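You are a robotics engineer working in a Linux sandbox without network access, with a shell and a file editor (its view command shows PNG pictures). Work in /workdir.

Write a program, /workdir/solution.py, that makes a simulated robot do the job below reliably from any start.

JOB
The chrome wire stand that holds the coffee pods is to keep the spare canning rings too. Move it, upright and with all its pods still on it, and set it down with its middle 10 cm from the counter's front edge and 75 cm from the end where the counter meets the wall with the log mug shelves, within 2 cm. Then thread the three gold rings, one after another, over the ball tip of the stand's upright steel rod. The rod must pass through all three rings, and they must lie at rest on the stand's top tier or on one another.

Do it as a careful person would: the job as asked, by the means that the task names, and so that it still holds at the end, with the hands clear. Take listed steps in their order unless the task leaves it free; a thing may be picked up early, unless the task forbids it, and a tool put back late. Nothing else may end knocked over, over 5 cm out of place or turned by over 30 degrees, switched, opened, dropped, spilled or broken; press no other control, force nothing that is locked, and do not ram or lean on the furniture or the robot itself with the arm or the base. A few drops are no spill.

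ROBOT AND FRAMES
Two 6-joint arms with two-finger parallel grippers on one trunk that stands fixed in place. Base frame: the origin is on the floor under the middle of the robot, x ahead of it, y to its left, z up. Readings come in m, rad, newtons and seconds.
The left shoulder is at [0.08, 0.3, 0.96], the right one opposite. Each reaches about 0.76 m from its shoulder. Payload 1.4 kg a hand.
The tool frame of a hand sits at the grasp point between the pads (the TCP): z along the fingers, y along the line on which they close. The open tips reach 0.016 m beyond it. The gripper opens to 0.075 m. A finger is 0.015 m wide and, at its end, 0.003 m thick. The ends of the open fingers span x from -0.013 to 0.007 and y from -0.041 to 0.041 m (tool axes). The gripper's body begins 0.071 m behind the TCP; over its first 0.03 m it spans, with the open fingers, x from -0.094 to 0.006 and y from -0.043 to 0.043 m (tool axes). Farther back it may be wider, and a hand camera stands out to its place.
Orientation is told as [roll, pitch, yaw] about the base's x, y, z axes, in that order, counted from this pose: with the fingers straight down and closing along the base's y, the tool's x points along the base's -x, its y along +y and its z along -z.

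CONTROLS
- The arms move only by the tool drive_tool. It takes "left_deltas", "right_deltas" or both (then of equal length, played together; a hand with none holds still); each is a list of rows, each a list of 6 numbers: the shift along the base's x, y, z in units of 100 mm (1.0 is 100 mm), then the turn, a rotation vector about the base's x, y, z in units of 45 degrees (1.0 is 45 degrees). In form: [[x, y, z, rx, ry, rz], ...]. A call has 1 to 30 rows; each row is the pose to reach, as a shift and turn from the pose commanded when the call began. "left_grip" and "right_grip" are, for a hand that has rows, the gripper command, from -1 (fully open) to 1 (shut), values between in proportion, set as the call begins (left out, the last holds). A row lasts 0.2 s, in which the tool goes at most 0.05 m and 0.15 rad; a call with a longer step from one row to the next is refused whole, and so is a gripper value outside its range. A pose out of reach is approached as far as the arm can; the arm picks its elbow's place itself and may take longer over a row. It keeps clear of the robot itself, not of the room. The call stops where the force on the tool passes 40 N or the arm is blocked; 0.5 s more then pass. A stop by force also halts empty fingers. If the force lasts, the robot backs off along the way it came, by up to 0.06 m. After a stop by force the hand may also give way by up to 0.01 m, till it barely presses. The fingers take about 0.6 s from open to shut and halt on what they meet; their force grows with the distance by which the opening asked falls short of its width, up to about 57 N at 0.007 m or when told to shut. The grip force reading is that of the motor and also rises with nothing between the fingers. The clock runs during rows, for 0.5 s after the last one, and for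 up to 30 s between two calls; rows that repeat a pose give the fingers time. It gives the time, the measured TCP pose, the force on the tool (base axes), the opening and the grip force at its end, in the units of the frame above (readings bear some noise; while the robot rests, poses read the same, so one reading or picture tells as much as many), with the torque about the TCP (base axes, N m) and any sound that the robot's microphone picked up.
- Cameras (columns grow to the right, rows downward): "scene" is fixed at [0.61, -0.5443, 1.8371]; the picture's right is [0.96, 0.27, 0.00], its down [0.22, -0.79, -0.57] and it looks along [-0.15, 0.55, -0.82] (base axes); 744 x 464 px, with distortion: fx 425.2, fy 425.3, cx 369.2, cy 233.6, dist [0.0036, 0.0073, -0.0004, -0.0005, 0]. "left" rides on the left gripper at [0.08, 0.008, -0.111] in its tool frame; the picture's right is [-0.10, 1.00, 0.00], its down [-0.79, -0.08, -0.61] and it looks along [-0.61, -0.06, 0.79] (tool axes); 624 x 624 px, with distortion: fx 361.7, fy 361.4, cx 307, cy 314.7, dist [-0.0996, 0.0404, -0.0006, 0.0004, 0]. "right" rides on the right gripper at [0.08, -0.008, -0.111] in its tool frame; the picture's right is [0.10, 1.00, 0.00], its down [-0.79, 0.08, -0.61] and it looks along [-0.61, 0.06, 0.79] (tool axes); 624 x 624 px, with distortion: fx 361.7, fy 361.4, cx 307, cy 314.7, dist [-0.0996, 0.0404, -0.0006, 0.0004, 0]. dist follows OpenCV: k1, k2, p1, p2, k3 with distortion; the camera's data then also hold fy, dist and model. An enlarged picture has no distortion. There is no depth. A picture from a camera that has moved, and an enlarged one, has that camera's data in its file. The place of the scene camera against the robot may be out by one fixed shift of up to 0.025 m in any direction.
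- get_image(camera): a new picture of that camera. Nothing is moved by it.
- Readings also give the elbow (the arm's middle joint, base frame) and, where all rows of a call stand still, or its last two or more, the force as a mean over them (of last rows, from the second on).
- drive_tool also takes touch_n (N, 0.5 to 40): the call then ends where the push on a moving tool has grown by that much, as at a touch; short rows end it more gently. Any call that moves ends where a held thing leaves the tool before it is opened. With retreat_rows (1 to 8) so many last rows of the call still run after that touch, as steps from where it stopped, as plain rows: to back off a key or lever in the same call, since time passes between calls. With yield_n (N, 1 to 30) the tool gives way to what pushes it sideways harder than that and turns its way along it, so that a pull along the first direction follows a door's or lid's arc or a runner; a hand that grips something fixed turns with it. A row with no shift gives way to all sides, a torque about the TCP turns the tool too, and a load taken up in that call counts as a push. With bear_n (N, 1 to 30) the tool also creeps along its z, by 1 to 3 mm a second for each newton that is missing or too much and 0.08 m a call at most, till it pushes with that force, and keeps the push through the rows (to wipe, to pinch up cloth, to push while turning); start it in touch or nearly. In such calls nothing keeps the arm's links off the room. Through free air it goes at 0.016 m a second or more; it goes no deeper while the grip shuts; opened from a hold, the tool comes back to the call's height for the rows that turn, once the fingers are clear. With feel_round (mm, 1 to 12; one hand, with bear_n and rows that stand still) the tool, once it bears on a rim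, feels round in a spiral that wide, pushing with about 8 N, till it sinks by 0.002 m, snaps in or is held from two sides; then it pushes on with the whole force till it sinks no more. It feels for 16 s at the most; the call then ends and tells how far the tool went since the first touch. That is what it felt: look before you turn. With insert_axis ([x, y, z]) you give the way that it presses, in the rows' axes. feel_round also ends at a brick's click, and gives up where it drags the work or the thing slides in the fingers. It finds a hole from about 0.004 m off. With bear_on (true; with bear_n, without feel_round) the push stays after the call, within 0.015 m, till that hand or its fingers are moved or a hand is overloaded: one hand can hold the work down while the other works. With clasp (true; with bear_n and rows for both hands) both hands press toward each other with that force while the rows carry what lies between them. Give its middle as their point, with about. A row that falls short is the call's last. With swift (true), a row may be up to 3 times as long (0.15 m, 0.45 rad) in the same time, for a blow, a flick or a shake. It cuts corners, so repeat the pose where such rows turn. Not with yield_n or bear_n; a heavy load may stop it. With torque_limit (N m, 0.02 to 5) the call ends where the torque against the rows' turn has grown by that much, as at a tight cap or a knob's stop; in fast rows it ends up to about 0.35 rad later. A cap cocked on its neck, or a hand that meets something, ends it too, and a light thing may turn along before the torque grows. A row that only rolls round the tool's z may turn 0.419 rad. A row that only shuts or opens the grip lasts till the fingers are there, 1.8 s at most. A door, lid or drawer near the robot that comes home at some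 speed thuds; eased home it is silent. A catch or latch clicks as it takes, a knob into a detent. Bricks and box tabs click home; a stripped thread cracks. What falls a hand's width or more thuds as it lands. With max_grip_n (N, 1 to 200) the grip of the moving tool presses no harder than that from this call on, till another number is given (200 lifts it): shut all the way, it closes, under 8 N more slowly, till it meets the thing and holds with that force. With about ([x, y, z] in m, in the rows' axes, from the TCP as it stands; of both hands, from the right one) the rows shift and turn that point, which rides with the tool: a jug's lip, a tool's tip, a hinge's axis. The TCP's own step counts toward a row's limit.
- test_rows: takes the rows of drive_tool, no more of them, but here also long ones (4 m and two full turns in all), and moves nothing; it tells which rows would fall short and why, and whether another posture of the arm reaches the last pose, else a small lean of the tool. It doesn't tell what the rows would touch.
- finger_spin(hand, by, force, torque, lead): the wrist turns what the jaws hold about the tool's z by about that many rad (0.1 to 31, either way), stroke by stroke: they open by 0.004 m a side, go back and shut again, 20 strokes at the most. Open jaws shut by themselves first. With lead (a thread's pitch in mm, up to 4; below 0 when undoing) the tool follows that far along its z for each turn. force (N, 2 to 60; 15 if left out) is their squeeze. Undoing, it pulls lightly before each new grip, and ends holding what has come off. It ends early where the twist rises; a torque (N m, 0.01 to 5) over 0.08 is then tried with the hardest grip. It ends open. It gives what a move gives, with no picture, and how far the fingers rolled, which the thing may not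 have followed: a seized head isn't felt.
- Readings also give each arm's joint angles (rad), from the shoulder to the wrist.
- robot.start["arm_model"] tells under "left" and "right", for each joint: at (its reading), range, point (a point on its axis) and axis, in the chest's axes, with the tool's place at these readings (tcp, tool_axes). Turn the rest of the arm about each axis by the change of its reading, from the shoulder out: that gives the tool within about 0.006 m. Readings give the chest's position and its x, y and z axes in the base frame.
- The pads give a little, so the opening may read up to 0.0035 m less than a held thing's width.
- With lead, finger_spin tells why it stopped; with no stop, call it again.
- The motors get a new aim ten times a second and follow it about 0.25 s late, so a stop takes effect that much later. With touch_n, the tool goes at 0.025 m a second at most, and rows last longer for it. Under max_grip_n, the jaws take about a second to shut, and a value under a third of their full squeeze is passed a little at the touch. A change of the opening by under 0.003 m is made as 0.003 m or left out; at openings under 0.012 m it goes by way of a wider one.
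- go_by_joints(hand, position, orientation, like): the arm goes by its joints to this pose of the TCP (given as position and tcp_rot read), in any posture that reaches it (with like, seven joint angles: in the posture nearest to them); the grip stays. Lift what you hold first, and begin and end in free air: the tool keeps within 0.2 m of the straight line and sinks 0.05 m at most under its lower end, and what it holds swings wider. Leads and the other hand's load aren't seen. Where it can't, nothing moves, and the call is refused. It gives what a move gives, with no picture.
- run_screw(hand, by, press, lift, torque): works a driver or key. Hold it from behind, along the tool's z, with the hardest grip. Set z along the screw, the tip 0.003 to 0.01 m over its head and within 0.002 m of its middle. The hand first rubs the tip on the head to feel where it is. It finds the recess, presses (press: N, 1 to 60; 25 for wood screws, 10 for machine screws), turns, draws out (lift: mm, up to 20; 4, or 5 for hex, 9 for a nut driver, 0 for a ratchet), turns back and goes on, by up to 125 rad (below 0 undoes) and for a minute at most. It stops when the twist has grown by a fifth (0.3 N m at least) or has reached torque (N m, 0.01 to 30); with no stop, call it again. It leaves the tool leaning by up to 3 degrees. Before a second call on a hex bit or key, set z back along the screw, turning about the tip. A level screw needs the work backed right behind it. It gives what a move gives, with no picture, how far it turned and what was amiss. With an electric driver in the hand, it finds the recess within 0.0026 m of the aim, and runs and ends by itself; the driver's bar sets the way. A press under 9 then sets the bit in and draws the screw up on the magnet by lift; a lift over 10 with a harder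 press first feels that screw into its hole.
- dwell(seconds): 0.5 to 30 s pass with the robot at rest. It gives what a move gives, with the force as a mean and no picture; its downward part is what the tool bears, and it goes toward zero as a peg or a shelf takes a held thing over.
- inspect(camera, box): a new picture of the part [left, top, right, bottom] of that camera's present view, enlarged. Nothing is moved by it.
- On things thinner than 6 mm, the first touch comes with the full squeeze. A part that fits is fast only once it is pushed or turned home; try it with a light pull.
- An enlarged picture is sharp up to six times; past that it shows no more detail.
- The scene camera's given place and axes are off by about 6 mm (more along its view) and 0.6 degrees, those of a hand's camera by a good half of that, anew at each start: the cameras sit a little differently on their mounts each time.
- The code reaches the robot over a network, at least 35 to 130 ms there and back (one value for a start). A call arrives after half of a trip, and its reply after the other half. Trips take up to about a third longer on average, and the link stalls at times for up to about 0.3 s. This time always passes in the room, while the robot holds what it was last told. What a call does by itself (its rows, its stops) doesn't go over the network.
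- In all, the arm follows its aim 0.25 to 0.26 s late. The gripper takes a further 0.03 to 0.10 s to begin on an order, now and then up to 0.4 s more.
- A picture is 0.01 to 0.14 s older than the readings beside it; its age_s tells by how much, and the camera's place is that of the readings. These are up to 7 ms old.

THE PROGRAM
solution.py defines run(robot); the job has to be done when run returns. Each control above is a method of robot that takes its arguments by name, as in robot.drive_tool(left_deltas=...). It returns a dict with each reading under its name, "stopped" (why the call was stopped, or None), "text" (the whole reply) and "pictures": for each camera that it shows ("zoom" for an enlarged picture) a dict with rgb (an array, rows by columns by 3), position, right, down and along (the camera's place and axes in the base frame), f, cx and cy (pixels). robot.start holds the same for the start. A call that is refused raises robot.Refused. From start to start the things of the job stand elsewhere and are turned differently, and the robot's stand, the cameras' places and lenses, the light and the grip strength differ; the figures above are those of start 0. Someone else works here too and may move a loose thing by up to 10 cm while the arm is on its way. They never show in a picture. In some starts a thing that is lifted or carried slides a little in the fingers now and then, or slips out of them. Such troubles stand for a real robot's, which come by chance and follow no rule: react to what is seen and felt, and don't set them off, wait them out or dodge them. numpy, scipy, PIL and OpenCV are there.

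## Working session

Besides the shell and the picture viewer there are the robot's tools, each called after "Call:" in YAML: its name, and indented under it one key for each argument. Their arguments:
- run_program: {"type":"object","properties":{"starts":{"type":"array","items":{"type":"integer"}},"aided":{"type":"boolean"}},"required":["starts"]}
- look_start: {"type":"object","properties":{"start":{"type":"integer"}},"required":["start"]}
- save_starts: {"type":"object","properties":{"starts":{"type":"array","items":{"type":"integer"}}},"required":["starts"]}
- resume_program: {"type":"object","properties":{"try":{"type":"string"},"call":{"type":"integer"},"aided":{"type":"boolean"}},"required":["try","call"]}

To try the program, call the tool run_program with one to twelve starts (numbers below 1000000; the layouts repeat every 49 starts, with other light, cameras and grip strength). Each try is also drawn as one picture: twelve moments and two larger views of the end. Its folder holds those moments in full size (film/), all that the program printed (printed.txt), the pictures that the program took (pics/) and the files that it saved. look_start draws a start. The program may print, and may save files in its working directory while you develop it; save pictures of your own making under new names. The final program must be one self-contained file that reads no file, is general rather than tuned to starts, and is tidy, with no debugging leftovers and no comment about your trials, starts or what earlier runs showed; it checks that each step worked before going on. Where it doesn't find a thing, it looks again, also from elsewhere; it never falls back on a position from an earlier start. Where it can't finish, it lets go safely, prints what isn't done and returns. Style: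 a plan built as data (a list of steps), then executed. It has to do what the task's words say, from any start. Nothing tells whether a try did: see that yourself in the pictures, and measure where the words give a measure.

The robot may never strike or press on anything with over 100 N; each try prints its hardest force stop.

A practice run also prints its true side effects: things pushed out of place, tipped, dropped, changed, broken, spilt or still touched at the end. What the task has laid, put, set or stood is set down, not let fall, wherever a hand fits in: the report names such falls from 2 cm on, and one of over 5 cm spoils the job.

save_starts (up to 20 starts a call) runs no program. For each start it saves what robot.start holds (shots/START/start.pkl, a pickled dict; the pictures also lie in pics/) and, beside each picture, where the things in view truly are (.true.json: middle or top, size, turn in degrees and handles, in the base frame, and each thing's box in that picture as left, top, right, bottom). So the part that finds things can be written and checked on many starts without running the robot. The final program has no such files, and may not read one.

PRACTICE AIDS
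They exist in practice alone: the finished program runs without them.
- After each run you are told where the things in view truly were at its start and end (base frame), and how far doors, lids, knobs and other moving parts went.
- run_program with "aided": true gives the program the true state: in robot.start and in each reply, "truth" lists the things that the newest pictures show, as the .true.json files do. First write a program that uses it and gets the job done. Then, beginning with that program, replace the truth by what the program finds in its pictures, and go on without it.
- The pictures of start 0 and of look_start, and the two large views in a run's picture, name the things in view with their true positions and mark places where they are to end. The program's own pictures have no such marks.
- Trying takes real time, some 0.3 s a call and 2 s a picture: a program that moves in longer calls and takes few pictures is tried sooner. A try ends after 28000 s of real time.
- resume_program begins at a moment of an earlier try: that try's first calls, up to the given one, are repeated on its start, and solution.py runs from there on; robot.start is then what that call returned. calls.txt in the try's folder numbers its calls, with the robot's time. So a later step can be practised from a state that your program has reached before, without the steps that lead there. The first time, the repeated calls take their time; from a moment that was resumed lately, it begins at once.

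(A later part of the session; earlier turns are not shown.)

```bash
cd /workdir/dev; wc -l src/*.py; cat src/a_head.py src/c_arm.py
```

```text
   65 src/a_head.py
  316 src/b_vision.py
  250 src/c_arm.py
   92 src/d_room.py
   82 src/dbg.py
  675 src/e_job.py
   86 src/x_aided.py
 1566 total
"""Move the pod stand to its new place, then thread the three canning rings over its rod.

The scene camera finds the counter's corner and the things on it. Every grasp and every
threading is then aimed with the hand's own camera, by fitting the thing's known outline.
Lengths are in metres; the hand's tilt (from straight down) and yaw are in degrees.
"""
from collections import Counter, namedtuple
from functools import cache

import cv2
import numpy as np
from scipy.spatial.transform import Rotation

# The job.
FROM_EDGE, FROM_WALL = 0.10, 0.75
RING_COUNT = 3

# Sizes of the things and of the fixed furniture.
COUNTER_Z = 0.91
COUNTER_SPAN = ((0.40, 0.90), (-0.70, 0.70))   # the x and y within which things are sought
SLAB_THICKNESS, SLAB_CHAMFER, HANDLES_PROUD = 0.035, 0.0075, 0.015
TRIM_DEPTH, TRIM_HEIGHTS = 0.02, (0.005, 0.06)
POD_COUNT, POD_RIM, POD_TOP = 4, 0.0215, 0.052
BASE_RADIUS, BASE_HEIGHT = 0.0742, 0.0075
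HOOP_RADIUS, HOOP_HEIGHTS, WIRE_RADIUS = 0.0699, (0.0904, 0.1654), 0.0018
TIER_HEIGHT = HOOP_HEIGHTS[1] + WIRE_RADIUS
ROD_RADIUS, BALL_RADIUS, BALL_HEIGHT = 0.0033, 0.0108, 0.2393
RING_RADIUS, RING_HOLE, RING_HEIGHT = 0.0368, 0.0292, 0.015
RING_WALL, RING_CHAMFER = 0.0024, 0.0014
CANISTER_RADIUS, CANISTER_HEIGHT, LABEL_HEIGHTS = 0.043, 0.25, (0.03, 0.17)

UP = np.array([0.0, 0.0, 1.0])
ZERO = np.zeros(3)
LEVEL = np.eye(3)


class Trouble(Exception):
    """A step cannot go on."""


def unit(vectors):
    return vectors / (np.linalg.norm(vectors, axis=-1, keepdims=True) + 1e-12)


def turn(rotvec):
    return Rotation.from_rotvec(rotvec).as_matrix()


def rotvec_of(matrix):
    return Rotation.from_matrix(matrix).as_rotvec()


def heading(yaw):
    return np.array([np.cos(np.radians(yaw)), np.sin(np.radians(yaw)), 0.0])


def at_height(point, z):
    return np.array([point[0], point[1], z])


def apart(a, b):
    """Distance as seen from above."""
    return float(np.hypot(a[0] - b[0], a[1] - b[1]))


# ---------------------------------------------------------------------------- arms

FINGERS_DOWN = np.diag([-1.0, 1.0, -1.0])
FULL_GAP = 0.075
JOINT_LAG = np.array([4, 10, 9, 9, 6, 5]) * 1e-3       # rad by which friction holds a joint back
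JOINT_STIFFNESS = np.array([80, 80, 80, 10, 10, 10])   # N m / rad
ELBOW, ELBOW_STRAIGHT = 2, 0.24

# A nearly straight or fast elbow leaves the hand far from where it is read. So the elbow keeps
# at least this bend (rad), and the bend changes by no more than this share in a row.
LEAST_BEND, BEND_PACE = 0.31, 0.15

# Spheres (x, y, z, radius) in the tool frame that cover the hand, its camera and one finger.
HAND_SPHERES = np.array(
    [[x, y, -0.086, 0.028] for x in (-0.018, -0.07) for y in (-0.026, 0.026)]
    + [[-0.044, 0, -0.125, 0.034], [-0.044, 0, -0.166, 0.036], [-0.095, 0, -0.166, 0.044],
       [-0.044, 0, -0.205, 0.036], [0.08, 0, -0.113, 0.014], [0.035, 0, -0.117, 0.01]])
FINGER_SPHERES = np.array([[-0.003, 0.001, 0.006, 0.009], [-0.009, 0.004, -0.02, 0.014],
                           [-0.008, 0.011, -0.056, 0.018], [-0.044, 0.011, -0.052, 0.018],
                           [-0.08, 0.011, -0.06, 0.018]])
NO_SPHERES = np.zeros((0, 4))

# Where a point that rides with the hand is to be, how the hand is to lean there,
# and how much further it may tilt up in order to reach.
Spot = namedtuple("Spot", "point tilt yaw leeway", defaults=[50])


def hand_axes(tilt, yaw):
    return Rotation.from_euler("xyz", [0, -tilt, yaw], degrees=True).as_matrix() @ FINGERS_DOWN


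def moved(spot, shift):
    return spot._replace(point=spot.point + shift)


class Arm:
    """Kinematics of one arm, and moves that allow for its friction and sag.

    The readings come from the motors; skew and shift tell how the hand truly lies against them.
    """

    def __init__(self, robot, side):
        self.robot, self.side = robot, side
        model = robot.start["arm_model"][side]
        chest = np.array(robot.start["chest position"])
        joints = [i for i, (low, high) in enumerate(model["range"]) if high > low]
        self.model_q = np.array(model["at"])[joints]
        self.limits = (np.array(model["range"])[joints] + [0.05, -0.05]).T
        self.limits[0, ELBOW] = ELBOW_STRAIGHT + LEAST_BEND
        self.pivots = np.array(model["point"])[joints] + chest
        self.hinges = unit(np.array(model["axis"])[joints])
        self.model_tcp = np.array(model["tcp"]) + chest
        self.model_axes = Rotation.from_matrix(np.transpose(model["tool_axes"])).as_matrix()
        self.q = self.model_q
        self.read(robot.start)
        self.aim = (self.tcp, self.axes)
        self.load, self.skew, self.shift = 0.0, LEVEL, ZERO
        self.camera = Camera(robot, side, self)

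    def update(self, tcp, axes):
        self.tcp, self.axes = tcp, axes
        self.q, _ = self.solve(tcp, axes, self.q)

    def read(self, reply):
        self.gap = reply[self.side + "_finger_gap"]
        turned = Rotation.from_euler("xyz", reply[self.side + "_tcp_rot"]).as_matrix()
        self.update(np.array(reply[self.side + "_position"]), turned @ FINGERS_DOWN)

    def anchor(self):
        """Command the present pose outright, so that the rows count from a pose that is known."""
        self.aim = (self.tcp, self.axes)
        turned = Rotation.from_matrix(self.axes @ FINGERS_DOWN.T).as_euler("xyz")
        self.read(self.robot.go_by_joints(hand=self.side, position=self.tcp.tolist(), orientation=turned.tolist()))

    @property
    def base(self):
        return self.pivots[0] + self.shift

    @property
    def home(self):
        return Spot(at_height(self.base + [0.2, 0, 0], 0.93), 15, 0)

    @property
    def is_home(self):
        return np.linalg.norm(self.spot().point - self.home.point) < 0.04

    @property
    def ready(self):
        return Spot(at_height(self.base + [0.24, 0, 0], 1.02), 25, 0)

    @property
    def true_axes(self):
        return self.axes @ self.skew

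    def spot(self, rider=ZERO):
        """Where the hand is now; rider is the point meant, in the tool frame."""
        axes = self.true_axes
        tilt, yaw = np.degrees(np.arctan2([-axes[2, 0], -axes[0, 1]], [-axes[2, 2], axes[1, 1]]))
        return Spot(self.tcp + self.shift + axes @ rider, tilt, yaw)

    def into_hand(self, thing):
        """A sighting in the tool frame."""
        return thing._replace(place=(thing.place - self.spot().point) @ self.true_axes,
                              axes=self.true_axes.T @ thing.axes)

    def out_of_hand(self, thing):
        return thing._replace(place=self.spot(thing.place).point, axes=self.true_axes @ thing.axes)

    def align(self, seen_up, true_up):
        """Put the skew right, given that a direction which seemed to be seen_up is true_up."""
        self.skew = self.axes.T @ turn(np.cross(seen_up, true_up)) @ self.true_axes

    def bearing(self, point):
        return float(np.degrees(np.arctan2(point[1] - self.base[1], point[0] - self.base[0])))

    def forward(self, q):
        """TCP, tool axes, joint places and Jacobian at the joint angles q."""
        rotation, shift, places, hinges = LEVEL, ZERO, [], []
        steps = turn(self.hinges * (q - self.model_q)[:, None])
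        for pivot, hinge, step in zip(self.pivots, self.hinges, steps):
            places.append(rotation @ pivot + shift)
            hinges.append(rotation @ hinge)
            rotation = rotation @ step
            shift = places[-1] - rotation @ pivot
        tcp = rotation @ self.model_tcp + shift
        jacobian = np.hstack([np.cross(hinges, tcp - places), hinges]).T
        return tcp, rotation @ self.model_axes, np.array(places), jacobian

    def solve(self, tcp, axes, q):
        """Joint angles near q for a pose, and whether the arm reaches it with some room to spare."""
        for _ in range(12):
            now, now_axes, _, jacobian = self.forward(q)
            miss = np.r_[tcp - now, rotvec_of(axes @ now_axes.T)]
            if np.abs(miss).max() < 1e-4:
                return q, bool(np.all(q > self.limits[0]) and np.all(q < self.limits[1]))
            step = np.linalg.solve(jacobian.T @ jacobian + 1e-7 * np.eye(6), jacobian.T @ miss)
            q = q + step / max(1.0, np.abs(step).max() / 0.5)
            q[ELBOW] = max(q[ELBOW], ELBOW_STRAIGHT + 0.03)
        return q, False

    def reach(self, spot, rider, q):
        """Joint angles for a spot, tilting the hand up just as far as needed, or None."""
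        def tilted(tilt):
            axes = hand_axes(tilt, spot.yaw)
            return self.solve(spot.point - self.shift - axes @ rider, axes @ self.skew.T, q)

        for tilt in np.arange(spot.tilt, min(spot.tilt + spot.leeway, 105) + 0.1, 2.0):
            found, reached = tilted(tilt)
            if reached:
                break
        else:
            return None
        for less in (1, 0.5, 0.25, 0.125) if tilt > spot.tilt else ():
            nearer, reached = tilted(tilt - less)
            if reached:
                tilt, found = tilt - less, nearer
        return found

    def route(self, spots, rider=ZERO, stride=0.03):
        """Joint angles along straight lines from the first spot through the others, or None."""
        path, q = [], self.q
        for a, b in zip(spots, spots[1:]):
            swing = np.hypot(b.tilt - a.tilt, b.yaw - a.yaw)
            count = int(max(np.linalg.norm(b.point - a.point) / stride, swing / (180 * stride))) + 1
            for share in np.arange(1, count + 1) / count:
                q = self.reach(Spot(*(u + share * (v - u) for u, v in zip(a, b))), rider, q)
                if q is None:
                    return None
                path.append(q)
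        return path

    def spheres(self, path, gap, cargo):
        """For each pose of a path, spheres (x, y, z, radius) that cover the hand, its fingers, its cargo and the forearm."""
        finger = FINGER_SPHERES + [0, gap / 2, 0, 0]
        hand = np.vstack([HAND_SPHERES, finger, finger * [1, -1, 1, 1], cargo])
        cover = []
        for q in path:
            tcp, axes, places, _ = self.forward(q)
            forearm = np.c_[np.linspace(places[2], places[3], 6), np.full(6, 0.045)]
            cover.append(np.vstack([np.c_[tcp + hand[:, :3] @ (axes @ self.skew).T, hand[:, 3]], forearm]))
        return np.array(cover) + np.r_[self.shift, 0]

    def give(self, q):
        """How far each joint gives way to each newton that hangs from the hand."""
        return self.forward(q)[3][2] / JOINT_STIFFNESS

    def weigh(self, target, rider):
        """The load that would explain by how much the hand hangs under or over a target."""
        sag_per_newton = self.give(self.q) @ self.forward(self.q)[3][2]
        return self.load + 0.7 * (target.point - self.spot(rider).point)[2] / sag_per_newton

    def play(self, aims, **options):
        """Command a list of poses. False if the robot stopped on the way."""
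        for first in range(0, len(aims), 30):
            part = aims[first:first + 30]
            rows = [np.r_[(tcp - self.aim[0]) / 0.1, rotvec_of(axes @ self.aim[1].T) / (np.pi / 4)]
                    for tcp, axes in part]
            reply = self.robot.drive_tool(**{self.side + "_deltas": np.array(rows).tolist()}, **options)
            self.read(reply)
            self.aim = part[-1]
            if reply["stopped"] or "out of reach" in reply["text"]:
                self.aim = (self.tcp, self.axes)
                return False
        return True

    def follow(self, path, load=None, extra=0.0):
        """Drive along a path of joint angles while the load changes over to the one given."""
        load = self.load if load is None else load
        path = np.array([self.q, *path])
        paces = np.abs(np.diff(np.log(path[:, ELBOW] - ELBOW_STRAIGHT))) / BEND_PACE
        path = [q for a, b, pace in zip(path, path[1:], paces) for q in np.linspace(a, b, 2 + int(pace))[1:]]
        aims, before, way = [self.aim], self.q, 0.0
        for q, weight in zip(path, np.linspace(self.load, load, len(path) + 1)[1:]):
            way = np.clip(way + (q - before) / 0.003, -1, 1)
            tcp, axes = self.forward(q + JOINT_LAG * way + weight * self.give(q) + extra)[:2]
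            last_tcp, last_axes = aims[-1]
            shift, swing = tcp - last_tcp, rotvec_of(axes @ last_axes.T)
            count = int(max(np.linalg.norm(shift) / 0.045, np.linalg.norm(swing) / 0.135)) + 1
            aims += [(last_tcp + share * shift, turn(share * swing) @ last_axes)
                     for share in np.arange(1, count + 1) / count]
            before = q
        self.load = load
        return self.play(aims[1:] + aims[-1:])

    def try_go(self, *spots, rider=ZERO, stride=0.03, within=None, load=None):
        """Move through the spots; with within, correct until that near the last one. False if stopped."""
        path = self.route([self.spot(rider), *spots], rider, stride)
        if path is None:
            raise Trouble(f"the {self.side} hand cannot reach {np.round(spots[-1].point, 2)}")
        if not self.follow(path, load):
            return False
        extra, last_miss = 0.0, 0.0
        for _ in range(2 if within else 0):
            if np.linalg.norm(self.spot(rider).point - spots[-1].point) < within:
                break
            miss = np.clip(path[-1] - self.q, -0.03, 0.03)
            extra = np.where(miss * last_miss < 0, 0.0, extra + 0.4 * miss)
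            last_miss = miss
            if not self.follow(path[-1:], extra=extra):
                return False
        return True

    def go(self, *spots, **options):
        if not self.try_go(*spots, **options):
            raise Trouble(f"the {self.side} arm was stopped on its way")

    def set_gap(self, gap):
        self.play([self.aim] * 3, **{self.side + "_grip": 1 - 2 * gap / FULL_GAP})
```

```bash
cd /workdir/dev; cat src/b_vision.py
```

```text
# ---------------------------------------------------------------------------- pictures

EDGE_NOISE = 100.0

# A thing's foot (or a ring's middle), its axes, and how well its outline matched (0 to 1).
Sighting = namedtuple("Sighting", "place axes score")


def camera_axes(picture):
    return Rotation.from_matrix(np.transpose([picture["right"], picture["down"], picture["along"]])).as_matrix()


def sample(image, pixels):
    """The image's values at rows and columns of pixels; zero outside it."""
    return cv2.remap(image, np.ascontiguousarray(pixels, np.float32), None, cv2.INTER_LINEAR)


class View:
    """An undistorted picture with its camera, its edges and its golden parts."""

    def __init__(self, picture, eye, axes):
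        self.eye, self.axes = eye, axes
        self.f, self.centre = picture["f"], np.array([picture["cx"], picture["cy"]])
        self.size = np.array(picture["rgb"].shape[1::-1])
        self.rgb = cv2.GaussianBlur(picture["rgb"].astype(np.float32), (0, 0), 0.8)
        dx, dy = (cv2.Sobel(self.rgb, -1, *way, scale=1 / 8) for way in ((1, 0), (0, 1)))
        xx, xy, yy = (dx * dx).sum(2), (dx * dy).sum(2), (dy * dy).sum(2)
        self.edges = np.dstack([xx - yy, 2 * xy]) / (xx + yy + EDGE_NOISE)[..., None]
        red, green, blue = cv2.split(self.rgb)
        self.gold = (np.minimum(red, green) - blue) / (red + green + blue + 20)

    def project(self, points):
        local = (points - self.eye) @ self.axes
        return self.centre + self.f * local[..., :2] / np.maximum(local[..., 2:], 0.01)

    def shows(self, pixels):
        return np.all((pixels > 1) & (pixels < self.size - 2), axis=-1)

    def pixels_per_metre(self, point):
        return self.f / np.linalg.norm(point - self.eye)

    def trace(self, points, tangents):
        """The pixels of an outline, and the directions across it."""
        pixels = self.project(points)
        way = unit(self.project(points + 1e-4 * tangents) - pixels)
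        return pixels, np.stack([-way[..., 1], way[..., 0]], -1)

    def support(self, pixels, across, blur=0):
        """How well the picture's edges agree with an outline, point by point (-1 to 1)."""
        field = sample(cv2.GaussianBlur(self.edges, (0, 0), blur) if blur else self.edges, pixels)
        x, y = across[..., 0], across[..., 1]
        return field[..., 0] * (x * x - y * y) + field[..., 1] * 2 * x * y


# An outline is a function of the eye's place in the thing's frame. It gives rows of
# points on the visible contours, each followed by the contour's direction.

def circle(radius, z, count=72):
    angles = np.linspace(0, 2 * np.pi, count, endpoint=False)
    cos, sin = np.cos(angles), np.sin(angles)
    return np.c_[radius * cos, radius * sin, np.full(count, z), -sin, cos, np.zeros(count)]


def line(start, end, count):
    return np.c_[np.linspace(start, end, count), np.tile(unit(np.subtract(end, start)), (count, 1))]


def tube(core, radius, eye):
    sideways = np.c_[radius * unit(np.cross(core[:, :3] - eye, core[:, 3:])), np.zeros((len(core), 3))]
    return np.vstack([core + sideways, core - sideways])


def facing(rim, eye):
    return (rim[:, :2] * (eye[:2] - rim[:, :2])).sum(1) > 0


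def sight_radius(rim, eye, z):
    """How far from the axis the lines of sight to a rim's points pass the height z."""
    share = (z - eye[2]) / (rim[:, 2:3] - eye[2])
    return np.linalg.norm(eye[:2] + share * (rim[:, :2] - eye[:2]), axis=1)


def ball_outline(eye, count):
    to_ball = unit(BALL_HEIGHT * UP - eye)
    sideways = unit(np.cross(to_ball, UP))
    disc = np.array([sideways, np.cross(to_ball, sideways), to_ball])
    return (circle(BALL_RADIUS, 0, count).reshape(-1, 2, 3) @ disc).reshape(-1, 6) + np.r_[BALL_HEIGHT * UP, ZERO]


def rod_outline(eye, lowest):
    return tube(line(lowest * UP, (BALL_HEIGHT - BALL_RADIUS) * UP, 36), ROD_RADIUS, eye)


def tip_outline(eye):
    return np.vstack([ball_outline(eye, 150), rod_outline(eye, TIER_HEIGHT + 2 * RING_HEIGHT)])


def stand_outline(eye):
    hoops = [tube(circle(HOOP_RADIUS, z), WIRE_RADIUS, eye) for z in HOOP_HEIGHTS]
    base = np.vstack([circle(BASE_RADIUS, 0), circle(BASE_RADIUS, BASE_HEIGHT)])
    return np.vstack([ball_outline(eye, 32), rod_outline(eye, HOOP_HEIGHTS[0]), *hoops, base[facing(base, eye)]])


def ring_outline(eye):
    if eye[2] < 0:
        return ring_outline(eye * [1, 1, -1]) * [1, 1, -1, 1, 1, -1]
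    half = RING_HEIGHT / 2
    wall = np.vstack([circle(RING_RADIUS, -half), circle(RING_RADIUS, half - RING_CHAMFER)])
    top = circle(RING_RADIUS - RING_CHAMFER / 2, half - RING_CHAMFER / 3)
    foot = circle(RING_RADIUS - RING_WALL, -half)
    sides = tube(line(-0.7 * half * UP, 0.5 * half * UP, 10), RING_RADIUS, eye)
    return np.vstack([wall[facing(wall, eye)], top[~facing(top, eye)], sides, circle(RING_HOLE, half),
                      foot[sight_radius(foot, eye, half) < RING_HOLE]])


def canister_outline(eye):
    rims = np.vstack([circle(CANISTER_RADIUS, z) for z in (0, *LABEL_HEIGHTS)])
    sides = tube(line(ZERO, LABEL_HEIGHTS[1] * UP, 50), CANISTER_RADIUS, eye)
    return np.vstack([rims[facing(rims, eye)], sides])


def placed(outline, view, place, axes):
    rows = outline((view.eye - place) @ axes)
    return rows[:, :3] @ axes.T + place, rows[:, 3:] @ axes.T


def match(view, outline, place, axes=LEVEL):
    """The share of an outline that the picture bears out."""
    pixels, across = view.trace(*placed(outline, view, place, axes))
    shown = view.shows(pixels)
    return float(view.support(pixels[None], across[None])[0][shown].sum() / max(shown.sum(), 0.4 * len(shown)))


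def fit(view, outline, place, axes, lean, reach):
    """Pull an outline onto the edges within reach, leaning it by about lean at the most."""
    freedom = np.array([0.03, 0.03, 0.03, lean, lean])
    moved = np.zeros(5)
    for width in np.geomspace(max(reach * view.pixels_per_metre(place), 1.5), 1.0, 8).repeat(3):
        points, tangents = placed(outline, view, place, axes)
        pixels, across = view.trace(points, tangents)
        offsets = np.arange(-round(3 * width), round(3 * width) + 1.0)
        strength = view.support(pixels[:, None] + offsets[:, None] * across[:, None], across[:, None])
        pull = np.maximum(strength, 0) ** 2 * np.exp(-0.5 * (offsets / width) ** 2)
        total = pull.sum(1) + 1e-9
        weight = total / (total + 1.0) / (2 * width) ** 2
        ways = [*LEVEL, *(np.cross(axis, points - place) for axis in LEVEL[:2])]
        slopes = np.stack([((view.project(points + 1e-5 * way) - pixels) * across).sum(1) for way in ways], 1)
        slopes *= freedom / 1e-5
        step = np.linalg.solve(slopes.T * weight @ slopes + np.eye(5),
                               1.5 * slopes.T @ (weight * (pull @ offsets) / total) - moved)
        moved += step
        place, axes = place + (step * freedom)[:3], turn(np.r_[(step * freedom)[3:], 0]) @ axes
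    return Sighting(place, axes, match(view, outline, place, axes))


def turned_to(eye, places, rows):
    """Rows made for an eye along +x, for a round thing at each place: turned so as to face the eye."""
    ahead = unit((eye - places) * [1, 1, 0])
    frames = np.stack([ahead, np.cross(UP, ahead), np.broadcast_to(UP, ahead.shape)], 1)
    return rows @ frames


def edge_evidence(view, outline, places, leans, blur):
    """How well the blurred edges agree with the outline at each of many poses."""
    away = view.eye - places.mean(0)
    rows = outline(np.array([np.hypot(away[0], away[1]), 0, away[2]]))[::3]
    points, tangents = (turned_to(view.eye, places, part) @ leans for part in (rows[:, :3], rows[:, 3:]))
    return view.support(*view.trace(points + places[:, None], tangents), blur).mean(1)


def ring_evidence(view, places):
    """How much of the way round each place is golden against its surroundings and its middle (up to 1)."""
    body, outside = circle(0.034, 0.003, 24)[:, :3], circle(0.05, 0, 24)[:, :3]
    outside[:, 2] = -outside[:, 0] * RING_HEIGHT / 0.1
    body, outside, middle = (sample(view.gold, view.project(turned_to(view.eye, places, part) + places[:, None]))
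                             for part in (body, outside, np.zeros((1, 3))))
    contrast = [np.clip((body - other) / 0.07, -1, 1).mean(1) for other in (outside, middle)]
    return 0.7 * contrast[0] + 0.3 * contrast[1]


def looks_like_ring(view, ring):
    """Whether a ring's outline has a golden near wall and isn't edge-on, as which any two lines would pass."""
    eye, wall = (view.eye - ring.place) @ ring.axes, circle(RING_RADIUS, -0.002)
    points = wall[facing(wall, eye), :3] @ ring.axes.T + ring.place
    return abs(unit(eye)[2]) > 0.08 and np.mean(sample(view.gold, view.project(points)[None]) > 0.1) > 0.5


def peaks(places, scores, spacing, count):
    """Indices of the best scores whose places lie apart."""
    found, scores = [], scores.copy()
    while len(found) < count and scores.max() > -np.inf:
        found.append(int(scores.argmax()))
        scores[np.linalg.norm(places - places[found[-1]], axis=1) < spacing] = -np.inf
    return found


def locate(view, outline, guess, spread, lean=0.0, axes=LEVEL):
    """The best fit of an outline within about spread (along x, y, z) of a guess."""
    draws = np.random.default_rng(0).uniform(-1, 1, (6000, 5))
    places = guess + spread * draws[:, :3]
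    leans = turn(np.c_[lean * draws[:, 3:], np.zeros(len(draws))]) @ axes
    reach = max(0.002, 0.04 * np.max(spread))
    scores = edge_evidence(view, outline, places, leans.transpose(0, 2, 1), reach * view.pixels_per_metre(guess))
    fits = [fit(view, outline, places[i], leans[i], lean, 1.3 * reach) for i in peaks(places, scores, 3 * reach, 8)]
    fits = [seen for seen in fits if np.linalg.norm(seen.place - guess) < 2 * np.max(spread) + 0.003
            and (outline is not ring_outline or looks_like_ring(view, seen))]
    return max([Sighting(guess, axes, 0.0), *fits], key=lambda seen: seen.score)


def grid(step, z):
    """Places all over the counter."""
    xs, ys = (np.arange(low, high, step) for low, high in COUNTER_SPAN)
    return np.stack(np.meshgrid(xs, ys, [z]), -1).reshape(-1, 3)


def ring_candidates(view):
    """Places on the counter where the picture may show a ring."""
    places = grid(0.005, COUNTER_Z + RING_HEIGHT / 2)
    scores = ring_evidence(view, places)
    return [places[i] for i in peaks(places, scores, 0.05, 6) if scores[i] > 0.55]


def count_pods(view, stand):
    """How many green-rimmed lids show on the stand's base."""
    red, green, blue = cv2.split(view.rgb)
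    greenish = (green - np.maximum(red, blue) > 0.02 * (red + green + blue + 20)).astype(np.float32)
    lids = np.vstack([circle(radius, POD_TOP, 120)[:, :3] for radius in np.arange(0.03, 0.062, 0.002)])
    rims = (lids[:, None] + circle(POD_RIM, 0, 36)[:, :3]) @ stand.axes.T + stand.place
    scores = sample(greenish, view.project(rims)).mean(1)
    return sum(scores[i] > 0.3 for i in peaks(lids, scores, 2 * POD_RIM, 6))


def step_scores(view, mix, level, starts, ends, inward):
    """How clearly a shade drops past a level across each of many lines (up to 1), going against inward.

    mix weighs the logarithms of red, green and blue into the shade; the level counts from the counter's.
    """
    shade = np.log(view.rgb + 10) @ np.float32(mix)
    patch = view.project(grid(0.02, COUNTER_Z))
    shade -= np.median(sample(shade, patch[view.shows(patch)][None])) + level
    points = np.linspace(starts, ends, 100, axis=1)
    pixels, across = view.trace(points, unit(ends - starts)[:, None])
    across *= np.sign(((view.project(points + 0.001 * inward) - pixels) * across).sum(2, keepdims=True))
    steps = 0
    for far in (1, 2, 3):
        inside, outside = sample(shade, pixels + far * across), sample(shade, pixels - far * across)
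        steps += np.tanh((inside - outside) / 0.3) * np.clip(1 + np.minimum(inside, -outside) / 0.2, 0, 1) / 3
    steps *= np.clip(2 * view.support(pixels, across), 0, 1)
    shown = view.shows(pixels + 3 * across) & view.shows(pixels - 3 * across)
    return (steps * shown).sum(1) / np.maximum(shown.sum(1), 40)


def find_front_edge(view):
    """Two points of the slab's front edge, the one nearer the wall last, or None."""
    x, slant = (part.ravel() for part in np.meshgrid(np.arange(0.33, 0.62, 0.001), np.arange(-0.04, 0.041, 0.002)))
    z = COUNTER_Z - np.where(view.eye[0] > x, SLAB_CHAMFER, SLAB_THICKNESS)
    starts, ends = np.c_[x - slant, np.full_like(x, -0.45), z], np.c_[x + slant, np.full_like(x, 0.45), z]
    scores = step_scores(view, (0, 0, 1), -0.3, starts, ends, LEVEL[0])
    best = scores.argmax()
    return (at_height(starts[best], COUNTER_Z), at_height(ends[best], COUNTER_Z)) if scores[best] > 0.3 else None


def find_wall(view, near, along):
    """Where the front edge meets the wall, told by both edges of the wooden trim, and how clearly (0 if not)."""
    places, inward = near + np.arange(-0.2, 0.2, 0.001)[:, None] * along, np.cross(UP, along)
    lower, upper = (step_scores(view, (-2, 1, 1), level, places + z * UP, places + z * UP + 0.26 * inward, along)
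                    for z, level in zip(TRIM_HEIGHTS, (-0.42, -0.9)))
    scores = (lower + 0.1) * (upper + 0.1)
    best, rival = peaks(places, scores, 0.02, 2)
    return places[best] - TRIM_DEPTH * along, scores[best] * (scores[best] > max(0.06, 1.4 * scores[rival]))


class Camera:
    """Takes enlarged pictures. A hand camera's eye and axes are kept in the tool frame."""

    def __init__(self, robot, name, arm=None):
        self.robot, self.name, self.arm = robot, name, arm
        picture = robot.start["pictures"][name]
        self.f, self.centre = picture["f"], np.array([picture["cx"], picture["cy"]])
        self.size = np.array(picture["rgb"].shape[1::-1])
        self.eye, self.axes = np.array(picture["position"]), camera_axes(picture)
        if arm:
            self.eye, self.axes = arm.axes.T @ (self.eye - arm.tcp), arm.axes.T @ self.axes

    def pose(self):
        if self.arm is None:
            return self.eye, self.axes
        return self.arm.spot(self.eye).point, self.arm.true_axes @ self.axes

    def look(self, point=None, radius=0.0):
        """A picture of all within radius of a point, or of the whole view."""
        box = np.r_[0, 0, self.size]
        if point is not None:
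            eye, axes = self.pose()
            local = (point - eye) @ axes
            scale = self.f / max(local[2], 0.05)
            half = np.clip(scale * radius, self.size.min() / 12, self.size.min() / 2)
            middle = np.clip(self.centre + scale * local[:2], half, self.size - half)
            box = np.r_[middle - half, middle + half]
        picture = self.robot.inspect(camera=self.name, box=[int(value) for value in box])["pictures"]["zoom"]
        if self.arm:
            axes = camera_axes(picture) @ self.axes.T
            self.arm.update(picture["position"] - axes @ self.eye, axes)
        return View(picture, *self.pose())

    def level(self, sightings, heights):
        """Put the camera's pose right, given upright things and the heights of their places."""
        rows, misses = [np.diag([1 / 0.012, 1 / 0.012, 1 / 0.02])], [ZERO]
        for (place, axes, _), height in zip(sightings, heights):
            x, y, _ = place - self.eye
            rows.append([[y / 0.003, -x / 0.003, 1 / 0.003], [0, 1 / 0.008, 0], [1 / 0.008, 0, 0]])
            misses.append([(height - place[2]) / 0.003, -axes[0, 2] / 0.008, axes[1, 2] / 0.008])
        about_x, about_y, rise = np.linalg.lstsq(np.vstack(rows), np.concatenate(misses), rcond=None)[0]
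        self.eye, self.axes = self.eye + rise * UP, turn([about_x, about_y, 0]) @ self.axes
```

```bash
cd /workdir/dev; cat src/d_room.py
```

```text
# ---------------------------------------------------------------------------- room

# Boxes of fixed furniture: from and to which depth behind the counter's front edge,
# distance from the wall and height over the counter.
FIXTURES = np.array([
    [[-0.2, -1, -1], [1, 0.02, 2]],           # wall and trim
    [[-1, -1, -1], [-0.08, 0.1, 2]],          # curtain
    [[0, -1, 0.36], [1, 0.14, 2]],            # mug shelves
    [[-0.02, 0.09, 0.33], [0.04, 0.15, 2]],   # their post
    [[0.31, 0.18, 0], [1, 0.42, 0.4]],        # coffee machine
])
MARGIN, LEAST_MARGIN = 0.025, 0.004


def outside(excess):
    """Signed distance from a box or can, given by how much a point exceeds each of its extents."""
    return np.linalg.norm(np.maximum(excess, 0), axis=-1) + np.minimum(excess.max(-1), 0)


def ring_of_spheres(radius, z, size):
    return np.c_[circle(radius, z, 16)[:, :3], np.full(16, size)]


def as_cargo(spheres, held):
    """Spheres that cover a thing, in the tool frame of the hand that holds it."""
    return np.c_[held.place + spheres[:, :3] @ held.axes.T, spheres[:, 3]]


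RING_SPHERES = ring_of_spheres(RING_RADIUS - 0.007, 0, 0.008)
STAND_SPHERES = np.vstack([ring_of_spheres(BASE_RADIUS - 0.004, z, 0.005) for z in (0.005, *HOOP_HEIGHTS)])


class Room:
    """What has been seen of the counter and the things on it."""

    def __init__(self):
        self.corner, self.axes, self.corner_score = None, LEVEL, 0.0
        self.stand, self.canister, self.rings = None, None, []
        self.threaded, self.top_ring = 0, ZERO   # how many rings are on the rod, and the top one's place on the stand

    def on_counter(self, depth, from_wall):
        return self.corner + self.axes @ [depth, from_wall, 0]

    def measures(self, points):
        """Depth behind the front edge, distance from the wall and height over the counter."""
        return (points - self.corner) @ self.axes

    @property
    def goal(self):
        """Midway between the places that the slab's face and the drawer handles give as the front edge."""
        return self.on_counter(FROM_EDGE - HANDLES_PROUD / 2, FROM_WALL)

    def clearance(self, spheres, without=None):
        """For each pose, how far its spheres keep from everything but the thing named. Fingers may touch the counter."""
        points = spheres[..., :3]
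        local = self.measures(points)
        gaps = [outside(np.maximum(low - local, local - high)) for low, high in FIXTURES]
        over_counter = outside(np.stack([-local[..., 0], local[..., 2]], -1))
        gaps.append(np.where(np.arange(spheres.shape[1]) < len(HAND_SPHERES), over_counter, np.inf))
        cans = [(self.stand, BASE_RADIUS, TIER_HEIGHT), (self.stand, BALL_RADIUS, BALL_HEIGHT + BALL_RADIUS),
                (self.canister, CANISTER_RADIUS, CANISTER_HEIGHT),
                *((ring, RING_RADIUS, RING_HEIGHT / 2) for ring in self.rings)]
        for thing, radius, height in cans:
            if thing is not None and thing is not without:
                away = points - thing.place
                gaps.append(outside(np.stack([np.hypot(away[..., 0], away[..., 1]) - radius, away[..., 2] - height], -1)))
        return (np.min(gaps, axis=0) - spheres[..., 3]).min(-1)

    def risk(self, arm, spots, gap, without=None, held=None, cover=NO_SPHERES):
        """0 for a way with room to spare, more for a tight one, infinite if it is blocked or out of reach."""
        path = arm.route(spots, held.place if held else ZERO)
        if path is None:
            return np.inf
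        room = self.clearance(arm.spheres(path, gap, as_cargo(cover, held) if held else cover), without)
        if room.min() < min(LEAST_MARGIN, room[0] - 0.003):
            return np.inf
        tight = np.maximum(1 - room / MARGIN, 0) ** 2
        return float(tight.max() + tight.mean())


def safest(options, risk, good_enough=0.05):
    """The option of least risk, the earlier ones being preferred, and its risk; None if all are barred."""
    best, least = None, np.inf
    for number, option in enumerate(options):
        if least < good_enough + 0.01 * number:
            break
        value = risk(option) + 0.01 * number
        if value < least:
            best, least = option, value
    return best, least
```

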